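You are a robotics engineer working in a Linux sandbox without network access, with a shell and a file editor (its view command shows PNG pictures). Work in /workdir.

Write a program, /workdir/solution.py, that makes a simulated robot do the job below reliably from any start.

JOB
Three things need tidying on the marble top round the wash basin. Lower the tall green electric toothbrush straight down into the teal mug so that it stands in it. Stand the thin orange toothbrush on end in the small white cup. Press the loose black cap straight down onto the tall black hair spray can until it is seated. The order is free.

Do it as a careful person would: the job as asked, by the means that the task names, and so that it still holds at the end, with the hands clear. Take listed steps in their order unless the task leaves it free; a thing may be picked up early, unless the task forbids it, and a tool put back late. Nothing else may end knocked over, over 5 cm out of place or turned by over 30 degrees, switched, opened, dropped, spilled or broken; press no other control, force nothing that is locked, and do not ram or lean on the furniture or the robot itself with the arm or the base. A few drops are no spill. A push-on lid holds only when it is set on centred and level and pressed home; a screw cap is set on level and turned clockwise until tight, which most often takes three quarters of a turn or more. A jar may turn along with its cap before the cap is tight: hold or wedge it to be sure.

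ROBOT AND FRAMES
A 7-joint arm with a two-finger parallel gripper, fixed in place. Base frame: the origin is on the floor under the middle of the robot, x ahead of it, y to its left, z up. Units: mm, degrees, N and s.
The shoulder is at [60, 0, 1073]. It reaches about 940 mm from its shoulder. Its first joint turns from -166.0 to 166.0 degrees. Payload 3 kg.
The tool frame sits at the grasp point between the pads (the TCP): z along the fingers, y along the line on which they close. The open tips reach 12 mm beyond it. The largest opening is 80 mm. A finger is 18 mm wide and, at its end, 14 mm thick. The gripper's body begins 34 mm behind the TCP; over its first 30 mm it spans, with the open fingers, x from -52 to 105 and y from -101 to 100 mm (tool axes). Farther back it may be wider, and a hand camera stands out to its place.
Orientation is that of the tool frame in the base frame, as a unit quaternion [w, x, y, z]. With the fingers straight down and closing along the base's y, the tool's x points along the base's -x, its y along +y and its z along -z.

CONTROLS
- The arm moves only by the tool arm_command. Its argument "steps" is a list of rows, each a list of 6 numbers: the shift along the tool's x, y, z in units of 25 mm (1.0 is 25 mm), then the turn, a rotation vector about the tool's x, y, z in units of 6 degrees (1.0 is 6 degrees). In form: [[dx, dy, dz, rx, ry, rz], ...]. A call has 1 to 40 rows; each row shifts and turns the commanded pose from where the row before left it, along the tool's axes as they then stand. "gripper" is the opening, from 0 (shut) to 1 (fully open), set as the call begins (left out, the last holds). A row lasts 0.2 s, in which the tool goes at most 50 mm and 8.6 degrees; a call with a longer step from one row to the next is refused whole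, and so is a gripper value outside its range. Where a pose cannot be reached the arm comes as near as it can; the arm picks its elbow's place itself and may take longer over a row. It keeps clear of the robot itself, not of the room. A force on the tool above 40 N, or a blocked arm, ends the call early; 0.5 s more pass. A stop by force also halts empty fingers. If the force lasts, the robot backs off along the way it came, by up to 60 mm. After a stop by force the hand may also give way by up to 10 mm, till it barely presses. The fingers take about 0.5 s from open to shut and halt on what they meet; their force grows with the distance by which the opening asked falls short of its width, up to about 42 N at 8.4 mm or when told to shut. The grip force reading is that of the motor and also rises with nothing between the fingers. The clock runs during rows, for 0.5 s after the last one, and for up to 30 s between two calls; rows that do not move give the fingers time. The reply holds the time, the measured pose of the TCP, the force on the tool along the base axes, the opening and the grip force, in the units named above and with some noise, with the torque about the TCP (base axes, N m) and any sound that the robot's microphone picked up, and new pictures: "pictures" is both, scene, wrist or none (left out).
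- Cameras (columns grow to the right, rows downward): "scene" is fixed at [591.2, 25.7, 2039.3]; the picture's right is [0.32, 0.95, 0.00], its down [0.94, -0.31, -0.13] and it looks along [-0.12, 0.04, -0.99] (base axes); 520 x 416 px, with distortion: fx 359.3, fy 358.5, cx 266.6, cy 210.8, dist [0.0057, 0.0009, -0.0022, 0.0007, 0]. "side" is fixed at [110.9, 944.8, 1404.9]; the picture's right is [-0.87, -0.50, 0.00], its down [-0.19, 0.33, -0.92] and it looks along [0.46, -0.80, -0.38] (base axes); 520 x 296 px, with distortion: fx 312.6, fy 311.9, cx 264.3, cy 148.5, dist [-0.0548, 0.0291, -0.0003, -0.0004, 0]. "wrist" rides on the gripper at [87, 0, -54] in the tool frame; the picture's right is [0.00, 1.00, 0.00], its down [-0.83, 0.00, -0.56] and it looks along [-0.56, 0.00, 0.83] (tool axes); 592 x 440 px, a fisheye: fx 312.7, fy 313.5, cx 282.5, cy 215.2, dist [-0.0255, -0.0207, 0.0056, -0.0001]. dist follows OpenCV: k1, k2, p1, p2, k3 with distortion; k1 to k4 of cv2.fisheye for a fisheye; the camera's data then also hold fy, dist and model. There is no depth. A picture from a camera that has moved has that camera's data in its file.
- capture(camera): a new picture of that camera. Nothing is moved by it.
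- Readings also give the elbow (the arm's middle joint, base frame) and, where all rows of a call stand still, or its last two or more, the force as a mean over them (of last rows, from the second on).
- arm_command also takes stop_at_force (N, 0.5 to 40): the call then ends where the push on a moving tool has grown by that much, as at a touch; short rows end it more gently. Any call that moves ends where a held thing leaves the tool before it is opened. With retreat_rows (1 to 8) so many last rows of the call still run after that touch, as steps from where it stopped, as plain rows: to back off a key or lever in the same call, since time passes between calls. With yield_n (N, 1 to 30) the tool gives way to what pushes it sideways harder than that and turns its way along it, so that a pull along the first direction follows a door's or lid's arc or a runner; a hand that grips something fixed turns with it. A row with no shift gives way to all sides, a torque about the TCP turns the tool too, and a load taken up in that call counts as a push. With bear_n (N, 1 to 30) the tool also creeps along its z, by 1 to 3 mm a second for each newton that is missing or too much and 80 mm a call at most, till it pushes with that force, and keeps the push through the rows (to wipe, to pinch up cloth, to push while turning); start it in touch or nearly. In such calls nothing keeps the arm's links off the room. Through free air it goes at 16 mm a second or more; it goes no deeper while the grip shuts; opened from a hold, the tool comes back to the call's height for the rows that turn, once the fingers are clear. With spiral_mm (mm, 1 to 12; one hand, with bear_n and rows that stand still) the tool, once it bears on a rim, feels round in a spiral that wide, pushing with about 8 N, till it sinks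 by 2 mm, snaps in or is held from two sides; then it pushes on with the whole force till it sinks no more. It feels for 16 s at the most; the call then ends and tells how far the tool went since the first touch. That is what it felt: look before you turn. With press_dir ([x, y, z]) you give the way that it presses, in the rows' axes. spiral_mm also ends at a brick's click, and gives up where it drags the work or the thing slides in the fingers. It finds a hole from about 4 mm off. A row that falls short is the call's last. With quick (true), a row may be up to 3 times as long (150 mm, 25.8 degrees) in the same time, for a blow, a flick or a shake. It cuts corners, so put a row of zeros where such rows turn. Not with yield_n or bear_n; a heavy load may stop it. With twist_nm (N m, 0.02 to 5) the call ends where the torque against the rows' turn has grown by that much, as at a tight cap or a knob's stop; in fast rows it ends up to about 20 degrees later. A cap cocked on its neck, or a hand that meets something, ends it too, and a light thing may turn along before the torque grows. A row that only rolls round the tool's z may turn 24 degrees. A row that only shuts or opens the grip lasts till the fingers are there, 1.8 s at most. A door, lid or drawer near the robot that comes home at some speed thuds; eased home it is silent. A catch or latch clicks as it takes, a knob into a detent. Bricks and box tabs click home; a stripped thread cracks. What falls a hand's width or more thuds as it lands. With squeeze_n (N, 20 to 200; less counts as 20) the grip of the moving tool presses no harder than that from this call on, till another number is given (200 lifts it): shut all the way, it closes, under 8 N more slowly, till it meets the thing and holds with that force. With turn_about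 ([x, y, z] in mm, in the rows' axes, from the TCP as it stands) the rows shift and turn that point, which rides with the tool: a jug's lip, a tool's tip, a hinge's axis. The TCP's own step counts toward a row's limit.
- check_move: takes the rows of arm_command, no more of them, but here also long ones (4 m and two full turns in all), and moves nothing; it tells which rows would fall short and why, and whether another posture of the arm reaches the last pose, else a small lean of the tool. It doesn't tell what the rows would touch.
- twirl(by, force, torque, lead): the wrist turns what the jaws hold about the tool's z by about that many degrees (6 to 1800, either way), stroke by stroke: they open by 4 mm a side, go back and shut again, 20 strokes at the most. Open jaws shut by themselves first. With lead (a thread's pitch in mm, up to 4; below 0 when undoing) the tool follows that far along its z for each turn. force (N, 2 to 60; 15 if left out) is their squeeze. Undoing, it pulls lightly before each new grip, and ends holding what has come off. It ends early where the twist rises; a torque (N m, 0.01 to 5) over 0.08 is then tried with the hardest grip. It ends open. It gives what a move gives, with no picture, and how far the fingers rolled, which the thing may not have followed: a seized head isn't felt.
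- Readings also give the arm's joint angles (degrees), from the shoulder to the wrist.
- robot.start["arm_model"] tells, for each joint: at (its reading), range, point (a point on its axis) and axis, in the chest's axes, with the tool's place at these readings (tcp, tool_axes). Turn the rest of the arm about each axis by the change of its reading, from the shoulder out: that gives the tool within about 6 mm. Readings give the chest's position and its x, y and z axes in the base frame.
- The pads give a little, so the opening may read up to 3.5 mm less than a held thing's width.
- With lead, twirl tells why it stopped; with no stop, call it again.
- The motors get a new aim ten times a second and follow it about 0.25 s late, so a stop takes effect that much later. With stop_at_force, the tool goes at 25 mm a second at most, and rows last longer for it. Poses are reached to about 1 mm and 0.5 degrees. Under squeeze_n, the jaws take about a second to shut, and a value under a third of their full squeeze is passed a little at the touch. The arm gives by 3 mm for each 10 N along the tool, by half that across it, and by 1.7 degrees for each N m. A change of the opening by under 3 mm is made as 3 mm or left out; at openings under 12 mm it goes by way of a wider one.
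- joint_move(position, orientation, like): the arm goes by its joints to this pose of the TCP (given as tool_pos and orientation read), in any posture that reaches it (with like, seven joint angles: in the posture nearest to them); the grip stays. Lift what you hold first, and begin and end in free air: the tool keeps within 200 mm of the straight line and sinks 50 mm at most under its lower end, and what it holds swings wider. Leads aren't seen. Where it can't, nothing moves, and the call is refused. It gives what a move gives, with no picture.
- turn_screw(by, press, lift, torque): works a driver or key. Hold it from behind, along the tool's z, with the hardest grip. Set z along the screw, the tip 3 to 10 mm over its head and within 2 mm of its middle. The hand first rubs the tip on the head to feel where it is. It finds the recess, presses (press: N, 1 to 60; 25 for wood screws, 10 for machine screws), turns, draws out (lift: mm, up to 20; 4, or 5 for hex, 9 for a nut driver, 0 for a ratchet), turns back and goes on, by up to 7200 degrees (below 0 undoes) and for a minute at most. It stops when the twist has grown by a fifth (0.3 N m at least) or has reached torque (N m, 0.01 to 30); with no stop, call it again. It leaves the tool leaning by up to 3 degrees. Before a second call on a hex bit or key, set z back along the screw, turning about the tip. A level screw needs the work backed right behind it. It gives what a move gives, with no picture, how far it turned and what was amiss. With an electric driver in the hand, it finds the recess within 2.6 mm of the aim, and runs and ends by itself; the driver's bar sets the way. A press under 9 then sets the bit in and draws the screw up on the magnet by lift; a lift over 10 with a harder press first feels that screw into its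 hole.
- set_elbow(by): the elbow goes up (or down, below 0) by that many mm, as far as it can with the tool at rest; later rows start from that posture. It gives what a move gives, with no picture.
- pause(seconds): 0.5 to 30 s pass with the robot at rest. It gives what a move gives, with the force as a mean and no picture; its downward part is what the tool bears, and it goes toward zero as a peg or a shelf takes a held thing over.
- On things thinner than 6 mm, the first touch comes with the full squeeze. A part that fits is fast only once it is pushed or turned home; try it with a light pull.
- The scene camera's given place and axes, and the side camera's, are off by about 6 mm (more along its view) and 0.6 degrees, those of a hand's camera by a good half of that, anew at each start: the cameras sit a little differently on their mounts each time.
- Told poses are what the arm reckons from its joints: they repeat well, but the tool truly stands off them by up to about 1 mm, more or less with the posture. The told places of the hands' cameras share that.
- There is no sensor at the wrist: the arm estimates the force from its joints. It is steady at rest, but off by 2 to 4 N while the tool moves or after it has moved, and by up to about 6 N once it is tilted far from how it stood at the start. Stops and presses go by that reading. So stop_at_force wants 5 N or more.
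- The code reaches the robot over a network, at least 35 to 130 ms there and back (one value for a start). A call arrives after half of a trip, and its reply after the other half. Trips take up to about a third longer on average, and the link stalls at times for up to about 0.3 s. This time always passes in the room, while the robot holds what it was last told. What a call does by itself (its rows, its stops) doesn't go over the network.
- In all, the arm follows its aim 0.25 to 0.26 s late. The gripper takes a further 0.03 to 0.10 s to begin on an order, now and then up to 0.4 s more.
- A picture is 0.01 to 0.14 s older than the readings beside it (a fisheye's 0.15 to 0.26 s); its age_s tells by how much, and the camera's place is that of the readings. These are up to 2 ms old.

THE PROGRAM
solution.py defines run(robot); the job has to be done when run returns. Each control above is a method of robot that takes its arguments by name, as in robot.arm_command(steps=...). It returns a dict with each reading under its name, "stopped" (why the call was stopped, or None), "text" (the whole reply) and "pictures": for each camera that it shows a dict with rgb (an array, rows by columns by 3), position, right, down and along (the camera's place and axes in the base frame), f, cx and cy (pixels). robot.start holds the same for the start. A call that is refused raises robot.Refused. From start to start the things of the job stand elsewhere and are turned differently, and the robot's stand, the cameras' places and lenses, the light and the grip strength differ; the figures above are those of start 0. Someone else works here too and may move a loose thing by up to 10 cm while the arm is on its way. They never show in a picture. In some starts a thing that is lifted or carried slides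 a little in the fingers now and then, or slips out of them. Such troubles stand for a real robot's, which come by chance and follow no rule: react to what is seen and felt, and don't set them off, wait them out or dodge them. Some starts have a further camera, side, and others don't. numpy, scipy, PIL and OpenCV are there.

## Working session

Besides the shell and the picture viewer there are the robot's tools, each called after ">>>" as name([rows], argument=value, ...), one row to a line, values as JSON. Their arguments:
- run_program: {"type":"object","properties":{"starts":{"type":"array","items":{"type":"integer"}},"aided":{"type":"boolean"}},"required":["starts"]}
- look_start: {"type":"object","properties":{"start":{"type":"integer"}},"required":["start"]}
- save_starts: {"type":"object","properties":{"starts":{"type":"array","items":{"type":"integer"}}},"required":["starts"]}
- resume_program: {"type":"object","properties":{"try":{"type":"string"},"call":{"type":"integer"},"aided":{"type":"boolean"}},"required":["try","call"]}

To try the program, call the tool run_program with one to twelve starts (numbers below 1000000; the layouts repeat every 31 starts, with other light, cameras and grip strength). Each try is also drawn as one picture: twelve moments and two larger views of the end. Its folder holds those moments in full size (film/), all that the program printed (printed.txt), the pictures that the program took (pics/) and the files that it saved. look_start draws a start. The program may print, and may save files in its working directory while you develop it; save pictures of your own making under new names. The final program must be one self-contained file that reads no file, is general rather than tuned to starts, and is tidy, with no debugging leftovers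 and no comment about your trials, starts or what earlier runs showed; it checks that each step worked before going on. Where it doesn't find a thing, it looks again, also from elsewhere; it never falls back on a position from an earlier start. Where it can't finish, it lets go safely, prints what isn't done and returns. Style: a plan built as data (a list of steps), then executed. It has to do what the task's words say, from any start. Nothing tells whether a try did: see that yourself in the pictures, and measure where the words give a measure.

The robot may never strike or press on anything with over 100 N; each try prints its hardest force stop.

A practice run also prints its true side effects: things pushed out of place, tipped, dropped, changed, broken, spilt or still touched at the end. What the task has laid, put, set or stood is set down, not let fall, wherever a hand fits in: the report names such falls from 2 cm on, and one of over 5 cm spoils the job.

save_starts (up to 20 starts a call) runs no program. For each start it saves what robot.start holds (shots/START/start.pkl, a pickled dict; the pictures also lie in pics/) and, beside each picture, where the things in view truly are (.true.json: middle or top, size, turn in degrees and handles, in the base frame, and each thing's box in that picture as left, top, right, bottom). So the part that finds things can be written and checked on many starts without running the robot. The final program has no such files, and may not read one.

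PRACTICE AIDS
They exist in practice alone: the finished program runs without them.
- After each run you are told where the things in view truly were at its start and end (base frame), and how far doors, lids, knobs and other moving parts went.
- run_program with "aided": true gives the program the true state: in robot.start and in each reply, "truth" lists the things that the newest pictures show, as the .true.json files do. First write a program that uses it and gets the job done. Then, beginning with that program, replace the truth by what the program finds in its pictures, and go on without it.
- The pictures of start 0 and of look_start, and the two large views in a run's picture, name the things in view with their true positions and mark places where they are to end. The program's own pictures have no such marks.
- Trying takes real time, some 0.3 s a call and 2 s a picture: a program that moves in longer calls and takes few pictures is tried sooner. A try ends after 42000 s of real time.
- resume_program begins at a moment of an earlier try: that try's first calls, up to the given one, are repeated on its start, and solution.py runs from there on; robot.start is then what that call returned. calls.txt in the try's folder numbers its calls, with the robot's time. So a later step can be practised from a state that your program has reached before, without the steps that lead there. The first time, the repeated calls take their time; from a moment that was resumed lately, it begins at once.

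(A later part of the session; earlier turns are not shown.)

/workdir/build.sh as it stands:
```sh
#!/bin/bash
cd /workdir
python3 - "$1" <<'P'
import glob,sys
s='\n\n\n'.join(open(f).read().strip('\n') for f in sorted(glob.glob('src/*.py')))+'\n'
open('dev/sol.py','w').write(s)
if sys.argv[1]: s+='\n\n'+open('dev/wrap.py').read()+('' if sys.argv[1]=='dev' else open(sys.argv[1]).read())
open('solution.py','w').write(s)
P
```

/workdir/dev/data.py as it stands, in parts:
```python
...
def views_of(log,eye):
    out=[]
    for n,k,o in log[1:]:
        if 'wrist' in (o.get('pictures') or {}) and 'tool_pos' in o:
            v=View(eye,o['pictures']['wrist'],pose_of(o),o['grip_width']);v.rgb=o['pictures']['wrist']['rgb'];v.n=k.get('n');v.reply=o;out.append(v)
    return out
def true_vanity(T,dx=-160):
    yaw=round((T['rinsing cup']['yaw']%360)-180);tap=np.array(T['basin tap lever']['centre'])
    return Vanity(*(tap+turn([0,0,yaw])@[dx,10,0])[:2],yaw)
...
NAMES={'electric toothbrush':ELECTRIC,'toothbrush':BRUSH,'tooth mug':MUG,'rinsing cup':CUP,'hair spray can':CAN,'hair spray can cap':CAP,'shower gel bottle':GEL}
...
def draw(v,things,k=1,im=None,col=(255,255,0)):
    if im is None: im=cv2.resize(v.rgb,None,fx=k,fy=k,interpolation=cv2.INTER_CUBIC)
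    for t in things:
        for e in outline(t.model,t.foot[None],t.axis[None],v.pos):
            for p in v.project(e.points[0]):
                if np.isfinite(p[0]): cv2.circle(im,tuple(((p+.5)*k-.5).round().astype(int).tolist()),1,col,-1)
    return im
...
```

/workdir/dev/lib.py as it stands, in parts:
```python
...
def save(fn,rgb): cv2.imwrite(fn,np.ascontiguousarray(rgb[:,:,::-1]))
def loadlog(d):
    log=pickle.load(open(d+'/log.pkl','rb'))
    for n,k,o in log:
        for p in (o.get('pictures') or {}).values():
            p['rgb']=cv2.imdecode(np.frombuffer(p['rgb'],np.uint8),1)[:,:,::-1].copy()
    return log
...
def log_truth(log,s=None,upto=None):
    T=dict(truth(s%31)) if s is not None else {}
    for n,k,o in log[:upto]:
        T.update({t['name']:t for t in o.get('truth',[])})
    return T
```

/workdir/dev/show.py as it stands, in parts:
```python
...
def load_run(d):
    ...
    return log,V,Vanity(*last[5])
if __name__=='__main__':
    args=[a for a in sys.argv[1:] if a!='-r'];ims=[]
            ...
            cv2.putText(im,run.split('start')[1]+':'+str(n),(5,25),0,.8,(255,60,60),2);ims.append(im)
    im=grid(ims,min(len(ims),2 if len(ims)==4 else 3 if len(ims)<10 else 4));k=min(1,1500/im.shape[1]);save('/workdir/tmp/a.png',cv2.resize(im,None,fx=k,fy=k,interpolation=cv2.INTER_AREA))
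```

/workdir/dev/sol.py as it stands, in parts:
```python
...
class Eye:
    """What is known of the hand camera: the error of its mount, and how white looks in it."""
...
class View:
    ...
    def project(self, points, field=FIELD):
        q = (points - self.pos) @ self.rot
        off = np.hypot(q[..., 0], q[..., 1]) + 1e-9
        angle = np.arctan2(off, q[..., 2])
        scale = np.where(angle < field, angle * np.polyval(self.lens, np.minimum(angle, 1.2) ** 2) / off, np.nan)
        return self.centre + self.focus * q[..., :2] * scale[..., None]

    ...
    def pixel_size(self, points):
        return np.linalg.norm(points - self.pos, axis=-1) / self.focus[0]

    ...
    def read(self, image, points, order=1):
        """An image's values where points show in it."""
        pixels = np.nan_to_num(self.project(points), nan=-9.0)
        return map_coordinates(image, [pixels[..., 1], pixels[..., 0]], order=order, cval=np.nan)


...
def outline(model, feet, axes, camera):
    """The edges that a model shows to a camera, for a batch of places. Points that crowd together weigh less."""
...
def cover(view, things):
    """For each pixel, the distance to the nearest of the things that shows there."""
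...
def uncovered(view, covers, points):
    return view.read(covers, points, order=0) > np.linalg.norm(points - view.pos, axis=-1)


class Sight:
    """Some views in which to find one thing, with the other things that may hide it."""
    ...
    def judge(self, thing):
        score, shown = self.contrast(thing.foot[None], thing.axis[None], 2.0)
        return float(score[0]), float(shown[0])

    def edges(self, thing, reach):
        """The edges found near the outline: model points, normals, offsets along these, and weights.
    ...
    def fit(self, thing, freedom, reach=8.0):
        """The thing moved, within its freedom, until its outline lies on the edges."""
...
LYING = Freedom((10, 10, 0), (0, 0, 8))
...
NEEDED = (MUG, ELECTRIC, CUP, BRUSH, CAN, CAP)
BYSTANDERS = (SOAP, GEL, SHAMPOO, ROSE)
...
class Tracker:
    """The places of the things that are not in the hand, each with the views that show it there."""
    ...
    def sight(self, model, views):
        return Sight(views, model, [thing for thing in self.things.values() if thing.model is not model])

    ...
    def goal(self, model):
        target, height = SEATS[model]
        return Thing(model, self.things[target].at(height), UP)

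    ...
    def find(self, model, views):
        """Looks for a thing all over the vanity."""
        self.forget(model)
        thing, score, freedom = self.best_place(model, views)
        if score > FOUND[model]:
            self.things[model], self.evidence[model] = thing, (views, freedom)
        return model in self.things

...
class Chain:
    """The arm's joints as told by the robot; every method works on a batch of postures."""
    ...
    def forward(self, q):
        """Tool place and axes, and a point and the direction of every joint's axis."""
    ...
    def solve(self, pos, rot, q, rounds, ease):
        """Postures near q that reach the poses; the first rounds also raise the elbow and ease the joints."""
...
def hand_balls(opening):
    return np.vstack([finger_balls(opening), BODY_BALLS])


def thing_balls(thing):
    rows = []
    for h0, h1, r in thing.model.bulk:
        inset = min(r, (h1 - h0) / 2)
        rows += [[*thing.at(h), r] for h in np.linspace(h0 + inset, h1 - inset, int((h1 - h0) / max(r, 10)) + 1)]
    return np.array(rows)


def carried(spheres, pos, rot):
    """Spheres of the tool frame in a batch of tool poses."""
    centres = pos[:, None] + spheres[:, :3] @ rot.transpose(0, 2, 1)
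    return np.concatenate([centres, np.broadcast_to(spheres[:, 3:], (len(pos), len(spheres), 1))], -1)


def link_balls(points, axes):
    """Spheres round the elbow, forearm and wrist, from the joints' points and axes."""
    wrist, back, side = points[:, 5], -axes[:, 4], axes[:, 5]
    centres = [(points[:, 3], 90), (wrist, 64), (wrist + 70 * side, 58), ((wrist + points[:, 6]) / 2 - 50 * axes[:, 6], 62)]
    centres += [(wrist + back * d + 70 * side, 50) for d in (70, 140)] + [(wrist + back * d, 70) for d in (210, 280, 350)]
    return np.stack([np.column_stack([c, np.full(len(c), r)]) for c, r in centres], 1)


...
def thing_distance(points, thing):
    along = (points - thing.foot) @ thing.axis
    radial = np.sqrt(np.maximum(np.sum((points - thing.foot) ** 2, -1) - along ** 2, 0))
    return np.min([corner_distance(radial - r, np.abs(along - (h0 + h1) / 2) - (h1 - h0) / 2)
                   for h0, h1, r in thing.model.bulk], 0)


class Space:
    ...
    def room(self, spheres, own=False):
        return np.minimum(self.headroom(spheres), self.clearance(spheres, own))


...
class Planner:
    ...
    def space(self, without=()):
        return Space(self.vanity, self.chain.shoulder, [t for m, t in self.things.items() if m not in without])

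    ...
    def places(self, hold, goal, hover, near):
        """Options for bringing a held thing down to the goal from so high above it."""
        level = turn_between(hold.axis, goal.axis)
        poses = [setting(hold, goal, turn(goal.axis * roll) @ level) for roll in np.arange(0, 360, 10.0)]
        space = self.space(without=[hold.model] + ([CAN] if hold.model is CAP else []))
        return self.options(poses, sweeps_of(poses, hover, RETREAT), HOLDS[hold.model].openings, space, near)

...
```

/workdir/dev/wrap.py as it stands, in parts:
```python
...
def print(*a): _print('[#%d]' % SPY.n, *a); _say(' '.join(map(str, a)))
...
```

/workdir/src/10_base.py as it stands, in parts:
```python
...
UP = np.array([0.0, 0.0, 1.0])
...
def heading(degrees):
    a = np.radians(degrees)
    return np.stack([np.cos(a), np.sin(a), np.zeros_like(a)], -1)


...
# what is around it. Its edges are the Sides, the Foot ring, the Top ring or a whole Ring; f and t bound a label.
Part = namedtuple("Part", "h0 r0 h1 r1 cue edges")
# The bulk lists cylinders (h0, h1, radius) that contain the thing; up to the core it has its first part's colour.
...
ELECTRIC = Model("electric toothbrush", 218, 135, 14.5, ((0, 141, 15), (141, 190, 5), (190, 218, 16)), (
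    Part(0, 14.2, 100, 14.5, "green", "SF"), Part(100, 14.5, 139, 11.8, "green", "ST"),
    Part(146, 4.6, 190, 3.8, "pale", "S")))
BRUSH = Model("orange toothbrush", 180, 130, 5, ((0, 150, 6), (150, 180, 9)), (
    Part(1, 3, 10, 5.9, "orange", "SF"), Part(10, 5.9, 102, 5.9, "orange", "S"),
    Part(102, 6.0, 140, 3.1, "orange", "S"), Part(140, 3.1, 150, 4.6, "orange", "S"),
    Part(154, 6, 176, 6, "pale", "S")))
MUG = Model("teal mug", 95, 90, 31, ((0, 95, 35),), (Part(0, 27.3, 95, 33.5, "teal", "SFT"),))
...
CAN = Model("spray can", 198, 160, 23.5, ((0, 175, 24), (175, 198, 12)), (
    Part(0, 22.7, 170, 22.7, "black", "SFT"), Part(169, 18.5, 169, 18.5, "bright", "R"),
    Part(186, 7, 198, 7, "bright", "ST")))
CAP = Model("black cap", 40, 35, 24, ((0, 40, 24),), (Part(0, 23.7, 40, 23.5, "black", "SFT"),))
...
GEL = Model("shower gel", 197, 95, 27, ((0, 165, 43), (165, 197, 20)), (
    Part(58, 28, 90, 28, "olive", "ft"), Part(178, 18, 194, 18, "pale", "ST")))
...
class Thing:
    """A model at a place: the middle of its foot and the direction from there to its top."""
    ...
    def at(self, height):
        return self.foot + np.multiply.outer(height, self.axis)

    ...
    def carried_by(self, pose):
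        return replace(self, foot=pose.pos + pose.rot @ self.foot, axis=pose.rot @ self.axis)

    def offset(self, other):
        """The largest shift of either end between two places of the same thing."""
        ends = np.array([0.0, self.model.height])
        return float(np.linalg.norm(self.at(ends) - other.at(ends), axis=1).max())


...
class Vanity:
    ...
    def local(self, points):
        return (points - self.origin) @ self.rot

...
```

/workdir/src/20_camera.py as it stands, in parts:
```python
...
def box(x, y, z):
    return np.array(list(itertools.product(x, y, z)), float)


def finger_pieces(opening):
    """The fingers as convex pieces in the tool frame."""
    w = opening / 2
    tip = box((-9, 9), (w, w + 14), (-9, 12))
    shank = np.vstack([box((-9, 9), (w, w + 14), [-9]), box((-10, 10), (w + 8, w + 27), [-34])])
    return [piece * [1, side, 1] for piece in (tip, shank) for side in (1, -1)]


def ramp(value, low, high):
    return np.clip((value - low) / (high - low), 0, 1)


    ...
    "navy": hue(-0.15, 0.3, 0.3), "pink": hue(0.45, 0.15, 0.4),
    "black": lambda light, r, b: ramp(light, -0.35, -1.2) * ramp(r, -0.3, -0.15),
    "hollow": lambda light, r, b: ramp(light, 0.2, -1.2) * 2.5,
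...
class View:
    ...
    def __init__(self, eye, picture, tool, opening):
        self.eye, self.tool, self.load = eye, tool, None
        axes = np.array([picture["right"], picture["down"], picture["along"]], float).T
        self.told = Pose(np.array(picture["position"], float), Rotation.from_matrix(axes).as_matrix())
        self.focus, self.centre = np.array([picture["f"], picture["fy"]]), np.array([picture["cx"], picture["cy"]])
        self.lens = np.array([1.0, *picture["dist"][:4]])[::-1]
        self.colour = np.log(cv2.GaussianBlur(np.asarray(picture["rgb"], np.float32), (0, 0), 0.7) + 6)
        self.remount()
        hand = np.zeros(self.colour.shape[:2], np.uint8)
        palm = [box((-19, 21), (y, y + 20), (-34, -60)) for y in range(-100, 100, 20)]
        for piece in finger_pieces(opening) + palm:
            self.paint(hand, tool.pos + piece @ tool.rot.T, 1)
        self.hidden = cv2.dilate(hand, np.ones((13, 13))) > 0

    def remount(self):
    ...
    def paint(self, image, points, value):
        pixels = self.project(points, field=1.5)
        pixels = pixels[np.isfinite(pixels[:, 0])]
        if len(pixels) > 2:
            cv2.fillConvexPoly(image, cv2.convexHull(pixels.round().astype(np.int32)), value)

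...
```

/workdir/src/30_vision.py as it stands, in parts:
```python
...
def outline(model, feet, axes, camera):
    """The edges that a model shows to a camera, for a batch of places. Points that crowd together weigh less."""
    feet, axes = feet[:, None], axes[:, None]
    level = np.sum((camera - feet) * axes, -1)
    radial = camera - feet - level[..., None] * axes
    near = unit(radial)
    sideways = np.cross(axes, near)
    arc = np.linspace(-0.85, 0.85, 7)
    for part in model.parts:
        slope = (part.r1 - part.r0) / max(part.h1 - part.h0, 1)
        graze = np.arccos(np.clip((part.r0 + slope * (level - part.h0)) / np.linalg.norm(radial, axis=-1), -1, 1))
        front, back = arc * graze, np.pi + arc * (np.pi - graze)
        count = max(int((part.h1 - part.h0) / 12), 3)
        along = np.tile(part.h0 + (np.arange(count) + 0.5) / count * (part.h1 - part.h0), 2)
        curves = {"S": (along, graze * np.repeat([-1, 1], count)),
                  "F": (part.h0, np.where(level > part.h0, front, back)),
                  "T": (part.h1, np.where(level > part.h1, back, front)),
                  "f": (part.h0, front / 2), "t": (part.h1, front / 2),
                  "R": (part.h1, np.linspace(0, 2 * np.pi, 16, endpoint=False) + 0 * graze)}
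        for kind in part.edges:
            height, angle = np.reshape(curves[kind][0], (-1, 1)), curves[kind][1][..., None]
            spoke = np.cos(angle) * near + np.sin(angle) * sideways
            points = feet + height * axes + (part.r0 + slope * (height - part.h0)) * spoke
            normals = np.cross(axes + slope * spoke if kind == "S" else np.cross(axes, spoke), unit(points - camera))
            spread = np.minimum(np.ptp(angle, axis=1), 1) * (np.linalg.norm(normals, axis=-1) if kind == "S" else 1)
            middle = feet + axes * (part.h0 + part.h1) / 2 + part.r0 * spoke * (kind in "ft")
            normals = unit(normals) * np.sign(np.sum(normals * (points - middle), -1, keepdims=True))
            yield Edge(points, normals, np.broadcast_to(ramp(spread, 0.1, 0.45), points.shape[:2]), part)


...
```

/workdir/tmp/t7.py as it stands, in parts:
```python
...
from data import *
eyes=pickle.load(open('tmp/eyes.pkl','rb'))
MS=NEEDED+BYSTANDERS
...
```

```bash
cd /workdir && cat >> dev/data.py <<'E'
def true_now(o):
    """things of a reply whose true pose is plain: upright, or the toothbrush lying flat"""
    out={}
    for t in o.get('truth') or []:
        m=NAMES.get(t['name'])
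        if m is None or 'centre' not in t or m is GEL: continue
        c=np.array(t['centre'],float)
        if m is BRUSH:
            if t.get('tilt',0)==0 and c[2]<892: a=heading(float(t['yaw']));out[m]=Thing(m,np.array([*c[:2],885])-90*a,a)
        elif t.get('tilt',0)<=1:
            z=t['foot_top_z'][0] if 'foot_top_z' in t else 880
            out[m]=Thing(m,np.array([*c[:2],z]),UP)
    return out
E
cat > tmp/d1.py <<'E'
import sys,glob; sys.path.insert(0,'/workdir/dev')
from show import *
runs=[d.split('/')[-1] for d in sorted(glob.glob('/workdir/runs/01[23]_*'))]
P={}
for r in runs:
    log,V,van=load_run(r)
    for n,v in V.items():
        T=true_now(v.reply)
        c=v.colour-v.eye.white; L=np.where(v.hidden,np.nan,c.mean(2)); R=c[...,0]-c[...,1]; B=c[...,2]-c[...,1]
        for m,t in T.items():
            if m in (CAN,CAP) and (t.foot[2]>881 or (m is CAN and CAP in T and T[CAP].foot[2]>1040)): continue
            if v.hold and v.hold.model is m: continue
            cov=cover(v,[x for k,x in {**v.things,**T}.items() if k is not m])
            d=np.linalg.norm(t.at(m.height/2)-v.pos)
            for e in outline(m,t.foot[None],t.axis[None],v.pos):
                p,nr=e.points[0],e.normals[0];w=np.maximum(3.5,2*v.pixel_size(p))[:,None]
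                i,o=p-nr*np.minimum(w,(e.part.r0+e.part.r1)/2),p+nr*w
                a=np.column_stack([v.read(X,q) for q in (i,o) for X in (L,R,B)])
                ok=np.isfinite(a).all(1)&uncovered(v,cov,p)&(e.weights[0]>.5)
                key=(m.name,e.part.cue,'seated' if t.foot[2]>882 and m is ELECTRIC else 'near' if d<230 else 'far')
                P.setdefault(key,[]).append(a[ok])
P={k:np.vstack(a) for k,a in P.items()};pickle.dump(P,open('tmp/edges.pkl','wb'))
for k,a in sorted(P.items()):
    if len(a): print(k,len(a),'\n   in ',*[np.percentile(a[:,j],[10,50,90]) for j in range(3)],' out',*[np.percentile(a[:,j],[10,50,90]) for j in range(3,6)],' dL',np.percentile(a[:,3]-a[:,0],[10,50,90]))
E
python3 tmp/d1.py
```

```text
('black cap', 'black', 'far') 520 
   in  [-1.48 -1.21 -0.75] [0.01 0.07 0.1 ] [-0.08  0.01  0.06]  out [-0.81 -0.35 -0.1 ] [0.05 0.07 0.09] [-0.11 -0.09 -0.06]  dL [0.19 0.78 1.15]
('black cap', 'black', 'near') 662 
   in  [-2.02 -1.45 -0.81] [0.02 0.07 0.13] [-0.11 -0.06  0.03]  out [-1.03 -0.48 -0.16] [0.01 0.06 0.1 ] [-0.14 -0.09 -0.05]  dL [0.11 0.92 1.46]
('electric toothbrush', 'green', 'far') 1315 
   in  [-0.91 -0.64 -0.41] [-0.36 -0.24 -0.09] [-0.15 -0.13 -0.09]  out [-0.58 -0.34 -0.15] [0.02 0.06 0.08] [-0.14 -0.1  -0.08]  dL [0.   0.28 0.6 ]
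('electric toothbrush', 'green', 'near') 1056 
   in  [-0.94 -0.66 -0.39] [-0.4  -0.21 -0.02] [-0.17 -0.13 -0.08]  out [-0.81 -0.32 -0.07] [0.02 0.07 0.09] [-0.16 -0.1  -0.06]  dL [-0.1   0.29  0.64]
('electric toothbrush', 'green', 'seated') 692 
   in  [-0.83 -0.58 -0.32] [-0.4  -0.34 -0.04] [-0.14 -0.11 -0.07]  out [-0.63 -0.46 -0.25] [0.01 0.07 0.09] [-0.16 -0.14 -0.06]  dL [-0.09  0.13  0.35]
('electric toothbrush', 'pale', 'far') 228 
   in  [-0.31 -0.14 -0.03] [0.   0.02 0.03] [-0.07 -0.05 -0.03]  out [-0.61 -0.39 -0.19] [0.02 0.07 0.09] [-0.15 -0.12 -0.08]  dL [-0.43 -0.26 -0.03]
('electric toothbrush', 'pale', 'near') 229 
   in  [-0.34 -0.19 -0.06] [-0.    0.01  0.03] [-0.08 -0.05 -0.03]  out [-0.76 -0.33 -0.05] [-0.01  0.07  0.09] [-0.16 -0.1  -0.02]  dL [-0.59 -0.14  0.25]
('electric toothbrush', 'pale', 'seated') 335 
   in  [-0.27 -0.12 -0.  ] [0.   0.01 0.03] [-0.07 -0.05 -0.03]  out [-0.87 -0.52 -0.36] [0.07 0.09 0.11] [-0.18 -0.15 -0.13]  dL [-0.74 -0.4  -0.19]
('orange toothbrush', 'orange', 'far') 4425 
   in  [-0.71 -0.54 -0.39] [0.36 0.44 0.49] [-0.71 -0.52 -0.35]  out [-0.48 -0.28 -0.13] [0.07 0.1  0.15] [-0.15 -0.11 -0.08]  dL [0.08 0.26 0.39]
('orange toothbrush', 'orange', 'near') 2366 
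   in  [-1.15 -0.8  -0.53] [0.33 0.5  0.53] [-0.73 -0.63 -0.27]  out [-1.02 -0.57 -0.27] [0.07 0.1  0.13] [-0.16 -0.11 -0.09]  dL [-0.16  0.25  0.48]
('orange toothbrush', 'pale', 'far') 719 
   in  [-0.79 -0.47 -0.14] [-0.01  0.07  0.25] [-0.21 -0.06 -0.01]  out [-0.53 -0.29 -0.07] [0.   0.07 0.1 ] [-0.11 -0.08 -0.01]  dL [-0.16  0.19  0.44]
('orange toothbrush', 'pale', 'near') 414 
   in  [-1.12 -0.58 -0.28] [-0.01  0.02  0.35] [-0.34 -0.04 -0.01]  out [-1.25 -0.68 -0.2 ] [-0.    0.09  0.14] [-0.19 -0.1  -0.01]  dL [-0.72 -0.01  0.5 ]
('spray can', 'black', 'far') 2955 
   in  [-1.62 -1.11 -0.54] [0.03 0.08 0.14] [-0.13 -0.07  0.  ]  out [-0.78 -0.45 -0.15] [0.01 0.07 0.09] [-0.13 -0.09 -0.04]  dL [0.08 0.64 1.17]
('spray can', 'black', 'near') 1113 
   in  [-1.7  -1.19 -0.58] [0.02 0.09 0.15] [-0.14 -0.09  0.01]  out [-0.86 -0.47 -0.2 ] [0.01 0.07 0.1 ] [-0.12 -0.09 -0.01]  dL [-0.05  0.76  1.26]
('spray can', 'bright', 'far') 1429 
   in  [-0.88 -0.43  0.11] [-0.    0.02  0.05] [-0.08 -0.04 -0.01]  out [-1.42 -0.72 -0.23] [0.   0.06 0.09] [-0.13 -0.05  0.06]  dL [-0.91 -0.44  0.31]
('spray can', 'bright', 'near') 86 
   in  [-0.93 -0.65 -0.32] [0.03 0.05 0.07] [-0.13 -0.08 -0.06]  out [-1.63 -1.06 -0.7 ] [0.02 0.08 0.12] [-0.18 -0.1   0.  ]  dL [-0.94 -0.48  0.04]
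('teal mug', 'teal', 'far') 3307 
   in  [-1.31 -0.88 -0.58] [-1.07 -0.49 -0.3 ] [-0.08 -0.04 -0.  ]  out [-0.73 -0.42 -0.23] [-0.01  0.04  0.08] [-0.14 -0.1  -0.07]  dL [0.14 0.4  0.89]
('teal mug', 'teal', 'near') 889 
   in  [-1.52 -1.07 -0.64] [-0.99 -0.39 -0.15] [-0.11 -0.06 -0.02]  out [-1.02 -0.55 -0.3 ] [0.01 0.06 0.09] [-0.16 -0.1  -0.08]  dL [-0.08  0.45  0.99]
('white cup', 'hollow', 'far') 1957 
   in  [-0.95 -0.6  -0.28] [-0.01  0.    0.02] [-0.05 -0.03 -0.01]  out [-0.58 -0.24 -0.05] [0.01 0.03 0.06] [-0.1  -0.07 -0.04]  dL [-0.15  0.33  0.81]
('white cup', 'hollow', 'near') 413 
   in  [-1.22 -0.77 -0.39] [-0.    0.01  0.06] [-0.09 -0.04 -0.01]  out [-0.72 -0.36 -0.04] [0.01 0.04 0.08] [-0.14 -0.08 -0.04]  dL [-0.19  0.42  1.  ]
('white cup', 'pale', 'far') 2660 
   in  [-0.62 -0.3  -0.06] [-0.    0.01  0.03] [-0.07 -0.04 -0.02]  out [-0.82 -0.42 -0.13] [0.03 0.06 0.09] [-0.14 -0.1  -0.06]  dL [-0.58 -0.14  0.34]
('white cup', 'pale', 'near') 641 
   in  [-1.03 -0.49 -0.07] [-0.    0.02  0.06] [-0.11 -0.05 -0.02]  out [-0.86 -0.41 -0.13] [0.02 0.06 0.1 ] [-0.15 -0.1  -0.07]  dL [-0.55  0.07  0.7 ]
```

```bash
cd /workdir && python3 - <<'E'
import re
def sub(f,a,b,n=1):
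    s=open(f).read(); assert a in s,(f,a); open(f,'w').write(s.replace(a,b,n))
sub('src/20_camera.py','ramp(light, -0.35, -1.2) * ramp(r, -0.3, -0.15)','ramp(light, -0.35, -2.05) * ramp(r, -0.3, -0.15) * 2')
sub('src/20_camera.py','''        hand = np.zeros(self.colour.shape[:2], np.uint8)
        palm = [box((-19, 21), (y, y + 20), (-34, -60)) for y in range(-100, 100, 20)]
        for piece in finger_pieces(opening) + palm:
            self.paint(hand, tool.pos + piece @ tool.rot.T, 1)
        self.hidden = cv2.dilate(hand, np.ones((13, 13))) > 0
''','''        self.hide(finger_pieces(opening) + PALM)

    def hide(self, pieces):
        hand = np.zeros(self.colour.shape[:2], np.uint8)
        for piece in pieces:
            self.paint(hand, self.tool.pos + piece @ self.tool.rot.T, 1)
        self.hidden, self.cues = cv2.dilate(hand, np.ones((11, 11))) > 0, {}
        return self
''')
sub('src/20_camera.py','def ramp(','PALM = [box((-19, 21), (y, y + 20), (-34, -60)) for y in range(-100, 100, 20)]\n\n\ndef ramp(')
sub('src/10_base.py','Part = namedtuple("Part", "h0 r0 h1 r1 cue edges")','# A part that is proud stands out so far from the axis towards the camera.\nPart = namedtuple("Part", "h0 r0 h1 r1 cue edges proud", defaults=(0,))')
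sub('src/10_base.py','Part(154, 6, 176, 6, "pale", "S")','Part(153, 5, 177, 5, "pale", "Sf", 9)')
sub('src/30_vision.py','points = feet + height * axes + (part.r0','points = feet + part.proud * near + height * axes + (part.r0')
sub('src/30_vision.py','middle = feet + axes','middle = feet + part.proud * near + axes')
E
./build.sh dev; cat > tmp/h0.py <<'E'
import sys,glob,copy; sys.path.insert(0,'/workdir/dev')
from show import *
ims=[]
for r,ns in (('013_start11',(28,30)),('013_start4',None)):
    log,V,van=load_run(r)
    H=[v for v in V.values() if v.hold]
    sel=[V[n] for n in ns] if ns else [[v for v in H if v.hold.model is m][k] for m in (BRUSH,CAP) for k in (0,3)]
    for v in sel:
        h=v.hold
        if v.n==30 and ns: h=replace(h,foot=h.foot-42.5*h.axis)
        ims.append(draw(v,[h.carried_by(v.tool)],k=2)[:,300:850])
save('tmp/a.png',cv2.resize(np.hstack(ims),None,fx=.58,fy=.58,interpolation=cv2.INTER_AREA))
E
sed -i 's/cv2.circle(im,tuple(((p+.5)\*k-.5).round().astype(int).tolist()),1,col,-1)/cv2.circle(im,tuple(((p+.5)*k-.5).round().astype(int).tolist()),k,col,-1)/' dev/data.py; python3 tmp/h0.py
```

```text
(no output)
```

View /workdir/tmp/a.png

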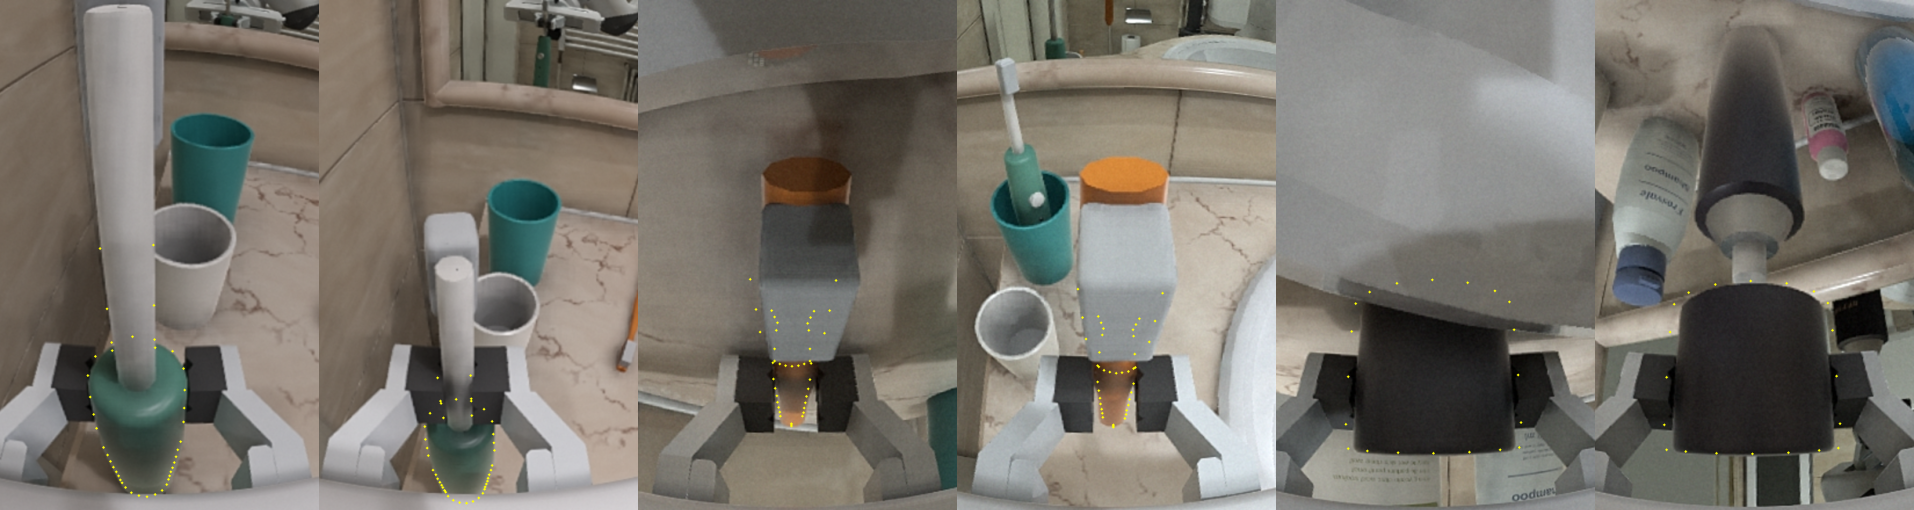

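```bash
cd /workdir
cat > tmp/r1.py <<'E'
import sys,glob,copy; sys.path.insert(0,'/workdir/dev')
from show import *
log,V,van=load_run('013_start8');v=V[max(V)];ch=Chain(log[0][2]);P=Planner(ch,van,v.things);tr=Tracker(van);tr.things=v.things
q=np.array(v.reply['joint angles']);print(q,v.tool.pos,van.local(v.tool.pos),v.tool.rot[:,2],v.hold)
pl=P.places(v.hold,tr.goal(CAP),50,q);print([(round(p.cost,1),p.q.round()) for p in pl[:3]])
sp=np.vstack([hand_balls(41),thing_balls(v.hold)]);S=P.space()
pos,rot,pts,ax=ch.forward(q[None]);c=carried(sp,pos,rot)
print('room',S.room(c),'links',S.room(link_balls(pts,ax),own=True))
for m in v.things: print(m.name,van.local(v.things[m].foot),(thing_distance(c[0,:,:3],v.things[m])-c[0,:,3]).min().round(1))
for dz in (20,40,60,100,130,200):
    mv,g=ch.solve(pos+dz*UP,rot,q[None],12,0);p2,r2,pts,ax=ch.forward(mv);print(dz,g,S.room(carried(sp,p2,r2)),S.room(link_balls(pts,ax),own=True))
log,V,van=load_run('013_start6')
for n,k,o in log:
    if 104<=k.get('n',0)<=112: print(k['n'],n,np.round(k.get('like',0)),o.get('joint angles'),o.get('tool_pos'))
E
python3 tmp/r1.py; sed -n 106,110p runs/013_start6/calls.txt
```

```text
[-16.   10.5   1.  128.6  77.5   9.5  90.8] [ 630.3 -206.2  974.5] [  75.07 -359.7    94.5 ] [ 0.64 -0.   -0.77] Thing(model=Model(name='black cap', height=40, core=35, rest_height=24, bulk=((0, 40, 24),), parts=(Part(h0=0, r0=23.7, h1=40, r1=23.5, cue='black', edges='SFT', proud=0),)), foot=array([-16.05,  -0.  ,  19.04]), axis=array([ 0.64,  0.  , -0.77]))
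[(np.float64(0.5), array([ -9.,  11., -12., 109.,  48.,  63.,  75.])), (np.float64(0.6), array([ -7.,   8., -13., 114.,  50.,  54.,  81.])), (np.float64(0.7), array([-12.,   5.,   6., 119., -51.,  42., -91.]))]
room [5.44] links [86.88]
teal mug [174.95 367.56   0.  ] 599.3
white cup [ 75.39 372.46   0.  ] 600.0
spray can [ 116.96 -278.78    0.  ] 25.0
soap dispenser [ 248.53 -221.59    0.  ] 145.6
shower gel [ 117.97 -466.84    0.  ] 8.4
shampoo [ 224.46 -432.62    0.  ] 102.2
rose water [ 260.6 -295.9    0. ] 155.2
electric toothbrush [169.99 362.46   3.9 ] 615.7
orange toothbrush [ 80.54 386.35   0.88] 595.7
20 [ True] [5.44] [102.41]
40 [ True] [7.63] [118.06]
60 [ True] [21.07] [133.64]
100 [False] [31.53] [186.4]
130 [False] [45.72] [183.69]
200 [False] [92.75] [179.6]
104 joint_move [ 72. -40. -32. 130. -29.  65. -73.] [70.0, -39.5, -30.1, 130.2, -27.6, 64.2, -73.6] [454.7, 218.1, 1251.3]
105 joint_move [ 69. -45. -28. 126. -31.  82. -38.] [66.3, -44.2, -26.0, 126.3, -29.1, 80.9, -40.1] [428.1, 153.3, 1283.7]
106 joint_move [ 91. -10. -62. 129. -14.  79.  -9.] [86.3, -8.7, -57.7, 129.1, -13.1, 79.0, -9.8] [445.9, 172.8, 1019.8]
107 joint_move [116.  24. -98. 131.   1.  78.  22.] [115.1, 26.0, -97.8, 131.4, 2.2, 78.1, 21.0] [455.8, 90.8, 1004.3]
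109 arm_command 0 [115.0, 26.0, -97.7, 131.4, 2.1, 78.1, 20.9] [455.9, 90.6, 1004.2]
110 joint_move [ 122.   27. -107.  127.    1.   86.   18.] [120.8, 29.7, -106.5, 127.0, 2.8, 86.0, 16.4] [456.3, 90.2, 1063.8]
111 joint_move [ 113.   30. -109.  135.    7.   59.   31.] [113.0, 28.9, -109.5, 134.5, 5.5, 59.2, 32.0] [524.5, 5.0, 1038.5]
112 joint_move [ 104.   30. -112.  142.   10.   33.   46.] [103.0, 31.8, -110.3, 142.1, 13.9, 32.8, 43.5] [558.4, -98.1, 1044.7]
106 205.2 s joint_move
107 207.1 s joint_move
108 209.3 s arm_command
109 210.4 s joint_move
110 211.8 s joint_move
```

```bash
cd /workdir && cat > tmp/s1.py <<'E'
import sys,glob,pickle; import numpy as np
for d in sorted(glob.glob('/workdir/runs/'+sys.argv[1]+'_*')):
    log=pickle.load(open(d+'/log.pkl','rb'))
    i=[j for j,(n,k,o) in enumerate(log) if 'snap' in str(o.get('heard'))]
    if not i: continue
    i=i[0];j=max(j for j in range(i+1) if log[j][1].get('stop_at_force')==6)
    print(d.split('/')[-1],'F0',log[j-1][2]['ft_force'][2],'z0',log[j-1][2]['tool_pos'][2],'|',*['%.1f/%.0f'%(o['tool_pos'][2],o['ft_force'][2]) for n,k,o in log[j:i+2]],'w',log[i][2]['grip_width'],'gf',log[i][2]['gripper_force'],max(o['gripper_force'] for n,k,o in log))
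E
python3 tmp/s1.py '01[23]'; cat tmp/p1.py
```

```text
012_start0 F0 -1.7 z0 1087.3 | 1076.3/0 1076.2/3 1076.1/6 1076.0/9 1075.9/12 1075.9/15 1075.8/17 1075.2/18 1074.9/-1 w 44.3 gf 21.8 42.6
012_start1 F0 -0.4 z0 1086.2 | 1077.0/3 1075.5/4 1075.5/7 1075.4/10 1075.3/12 1075.2/15 1074.2/17 1074.5/3 w 47.3 gf 18.9 32.9
012_start3 F0 2.0 z0 1087.0 | 1076.2/2 1076.1/6 1076.0/10 1075.9/14 1075.9/16 1074.8/17 1074.9/2 w 47.8 gf 20.4 34.6
013_start10 F0 -0.1 z0 1087.1 | 1076.4/-1 1076.3/3 1076.2/8 1076.1/12 1075.2/13 1075.2/-1 w 46.9 gf 22.3 42.9
013_start11 F0 -1.8 z0 1086.6 | 1075.9/-2 1075.6/1 1075.5/4 1075.4/8 1075.2/11 1074.4/13 1074.4/-1 w 44.7 gf 23.8 26.7
013_start4 F0 0.9 z0 1087.1 | 1076.3/-1 1076.2/2 1076.1/5 1076.0/9 1075.9/11 1074.9/14 1074.9/0 w 47.8 gf 19.8 20.5
013_start5 F0 1.3 z0 1088.1 | 1076.1/0 1076.0/4 1075.9/8 1075.8/11 1075.7/15 1075.6/18 1074.8/22 1074.8/1 w 44.2 gf 22.2 44.6
013_start6 F0 0.5 z0 1086.7 | 1076.2/1 1076.1/4 1076.1/6 1076.0/10 1074.8/9 1074.8/1 w 44.5 gf 25.1 25.6
013_start7 F0 0.2 z0 1086.9 | 1076.6/2 1076.5/6 1076.4/9 1076.3/12 1076.2/14 1075.1/16 1075.1/2 w 47.7 gf 21.6 39.9
013_start9 F0 1.2 z0 1087.4 | 1078.2/2 1078.1/5 1077.7/6 1076.8/8 1076.7/11 1076.7/14 1076.6/17 1070.7/10 1070.9/1 w 44.4 gf 17.9 45.6
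import sys,time; sys.path.insert(0,'/workdir/dev')
from data import *
def desc(pick,th):
    if pick is None: return '-'*22
    h=th.seen_from(pick.pose)
    return f's{-h.foot@h.axis:3.0f} t{angle_between(-h.axis,UP):3.0f}{"A" if h.axis[0]>0 else "B"} w{pick.opening} c{pick.cost:4.1f}'
for s in range(31):
    L=layout(s)
    if L is None: continue
    van,th=L;st=lib.start(s);ch=Chain(st);P=Planner(ch,van,th);q=np.array([0,-30,0,110,0,90,0.]);row=[];t0=time.time()
    for m,tg,h,hov in ((ELECTRIC,MUG,4,116),(BRUSH,CUP,4,91),(CAP,CAN,170,50)):
        if m not in th or tg not in th: row.append('?'*22);continue
        goal=Thing(m,th[tg].at(h),UP);o=P.transfer(th[m],goal,hov,q);row.append(desc(o,th[m]))
        if m is BRUSH and (o is None or o.cost>4):
            d=P.drag(th[m],goal,hov,q,o.cost if o else 20)
            if d: b=replace(th[m],foot=th[m].foot+d[1]);row[-1]+=f' drag {(d[1]@van.rot)[:2].round()} press{d[0].cost:.1f} tilt{angle_between(d[0].pose.rot[:,2],-UP):.0f} -> '+desc(P.transfer(b,goal,hov,q),b)
        th[m]=goal
    print(f'{s:2d}',' | '.join(row),f'{time.time()-t0:.0f}s',flush=True)
```

```bash
cd /workdir && cat > tmp/e1.py <<'E'
"""survey search on recorded runs; false-positive level = best score away from the truth"""
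import sys,glob,time; sys.path.insert(0,'/workdir/dev')
from show import *
from multiprocessing import Pool
def one(r):
    log=loadlog('/workdir/runs/'+r)
    if r.startswith('007'):
        eye=Eye();eye.mount_error,eye.white=pickle.load(open('tmp/eyes.pkl','rb'))[int(r.split('start')[1])];V=views_of(log,eye);van=true_vanity(log_truth(log,int(r.split('start')[1])))
    else:
        log,V,van=load_run(r);V=list(V.values())[:5]
    T={}
    for v in V: T.update(true_now(v.reply))
    tr=Tracker(van)
    for m in 2*(NEEDED+BYSTANDERS): tr.find(m,V)
    row=[]
    for m in NEEDED:
        t=tr.things.get(m)
        if t is None: row.append('  MISSING      ');continue
        sc=tr.sight(m,V).judge(t)[0];e=t.offset(T[m]) if m in T else -1
        if m is BRUSH:
            si=tr.sight(m,V);fl=max(si.judge(si.fit(Thing(m,t.at(s),-t.axis),LYING))[0] for s in (120,135,150,165,180))
        row.append(f'{sc:4.2f} {e:5.1f}'+(f' fl {fl:4.2f}' if m is BRUSH else ''))
    return r+' '*(12-len(r))+' | '.join(row)+'  '+''.join(m.name[0:3]+',' for m in BYSTANDERS if m not in tr.things)
if __name__=='__main__':
    runs=[d.split('/')[-1] for p in sys.argv[1:] for d in sorted(glob.glob(f'/workdir/runs/{p}*'))]
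    print([m.name for m in NEEDED])
    with Pool(2) as p:
        for l in p.imap(one,runs): print(l,flush=True)
E
export OMP_NUM_THREADS=1 OPENBLAS_NUM_THREADS=1; time python3 tmp/e1.py 007 012 013
```

```text
['teal mug', 'electric toothbrush', 'white cup', 'orange toothbrush', 'spray can', 'black cap']
007_start1  0.97   2.7 | 0.86   2.6 | 0.77   2.5 | 0.88   3.6 fl 0.68 | 0.64   1.5 | 0.87   1.6  
007_start12 0.97   0.7 | 0.89   0.6 | 0.79   0.5 | 0.79   1.3 fl 0.72 | 0.67   2.5 | 0.84   2.2  
007_start14 0.96   2.1 | 0.89   2.2 | 0.79   2.3 | 0.88   1.8 fl 0.69 | 0.61   3.0 | 0.83   2.4  
007_start16 0.94   2.6 | 0.95   1.3 | 0.79   1.9 | 0.81   0.9 fl 0.65 | 0.64   4.1 | 0.92   2.5  
007_start19 0.95   1.3 | 0.82   1.2 | 0.67   1.3 | 0.81   1.5 fl 0.71 | 0.49   2.1 | 0.85   1.5  
007_start2  0.97   0.9 | 1.00   1.7 | 0.79   0.7 | 0.86   0.7 fl 0.69 | 0.65   1.2 | 0.92   1.4  
007_start20 0.97   1.5 | 0.86   0.9 | 0.79   1.4 | 0.86   3.5 fl 0.73 | 0.56   1.0 | 0.86   0.7  
007_start23 0.96   1.2 | 0.92   1.4 | 0.79   1.2 | 0.64   8.9 fl 0.58 | 0.61   0.8 | 0.90   0.7  
007_start27 0.95   2.1 | 0.84   2.2 | 0.79   2.0 | 0.86   2.4 fl 0.72 | 0.56   1.6 | 0.91   1.0  
007_start7  0.98   1.4 | 0.92   2.1 | 0.77   1.8 | 0.97   1.8 fl 0.66 | 0.61   1.8 | 0.87   1.5  
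007_start8  0.95   2.1 | 0.92   2.6 | 0.78   2.1 | 0.75   3.3 fl 0.48 | 0.59   2.6 | 0.92   2.1  
007_start9  0.96   1.4 | 0.79   1.0 | 0.73   1.4 | 0.82   3.4 fl 0.64 | 0.58   1.0 | 0.86   0.7  
012_start0  0.95   0.9 | 0.93   0.7 | 0.80   0.5 | 0.89   0.3 fl 0.69 | 0.67   2.0 | 0.95   1.4  
012_start1  0.98   4.8 | 0.87   2.4 | 0.80   2.3 | 0.86   3.5 fl 0.69 | 0.63   1.7 | 0.83   1.7  
012_start2  0.95   1.0 | 1.00   0.8 | 0.75   0.7 | 0.89   0.9 fl 0.67 | 0.70   1.0 | 0.97   1.4  
012_start3  0.96   1.8 | 0.92   1.9 | 0.73   1.8 | 0.82   4.9 fl 0.59 | 0.66   0.6 | 0.81   1.4  
013_start10 0.98   1.0 | 0.90   0.8 | 0.84   0.7 | 0.81 207.6 fl 0.72 | 0.62   0.7 | 0.84   0.3  
013_start11 0.98   3.4 | 0.92   1.5 | 0.79   1.8 | 0.84   1.2 fl 0.63 | 0.49   2.7 | 0.80   1.0  
013_start4  0.99   2.4 | 0.88   1.4 | 0.83   2.1 | 0.79   1.8 fl 0.71 | 0.69   1.1 | 0.83   0.3  
013_start5  0.95   2.4 | 0.80   1.3 | 0.78   1.5 | 0.90   2.9 fl 0.70 | 0.70   1.4 | 0.93   1.7  
013_start6  0.98   0.6 | 0.91   0.8 | 0.76   0.7 | 0.87   1.1 fl 0.66 | 0.47   0.9 | 0.83   0.8  
013_start7  0.98   1.9 | 0.92   2.2 | 0.81   1.7 | 0.99   3.3 fl 0.62 | 0.63   2.1 | 0.84   1.3  
013_start8  0.97   2.6 | 0.93   0.9 | 0.78   1.0 | 0.77   3.1 fl 0.49 | 0.56   2.6 | 0.95   2.1  
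013_start9  0.97   1.7 | 0.81   0.7 | 0.73   1.7 | 0.81   3.2 fl 0.64 | 0.57   0.9 | 0.84   0.6  
real	3m28.972s
user	6m45.980s
sys	0m3.251s
```

```bash
cd /workdir && cat > tmp/e2.py <<'E'
import sys,glob,time; sys.path.insert(0,'/workdir/dev')
from show import *
log,V,van=load_run('013_start10');A=list(V.values());V=A[:5]
T={}
for v in V: T.update(true_now(v.reply))
si=Sight(V,BRUSH,[t for m,t in T.items() if m is not BRUSH]);t=si.fit(T[BRUSH],LYING);print(si.judge(T[BRUSH]),si.judge(t),t.offset(T[BRUSH]))
f=si.fit(Thing(BRUSH,t.at(153),-t.axis),LYING);print(si.judge(f))
ims=[]
for v in V+[a for a in A if a.n==64]:
    p=v.project(t.at(90))
    if np.isfinite(p[0]) and 0<p[0]<592 and 0<p[1]<440:
        s1=Sight([v],BRUSH,[t for m,t in T.items() if m is not BRUSH]);print(v.n,s1.judge(t),s1.judge(f))
        im=np.pad(v.rgb,((110,110),(110,110),(0,0)));x,y=p.astype(int);ims.append(cv2.resize(im[y:y+220,x:x+220],None,fx=1.7,fy=1.7,interpolation=cv2.INTER_CUBIC))
save('tmp/a.png',np.hstack(ims))
E
python3 tmp/e2.py
```

```text
(0.6959621379867448, 3.5961538461538463) (0.7181455918582347, 3.5961538461538463) 1.6206808830274866
(0.8128151295522412, 3.5)
4 (0.7558193200757393, 1.0) (0.803746263950299, 1.0)
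8 (0.8583018667279527, 1.0) (0.7714278492121361, 1.0)
14 (0.8560832896723578, 1.0) (0.8367372074952493, 1.0)
64 (0.8181482390799105, 1.0) (0.5599522358403565, 1.0)
```

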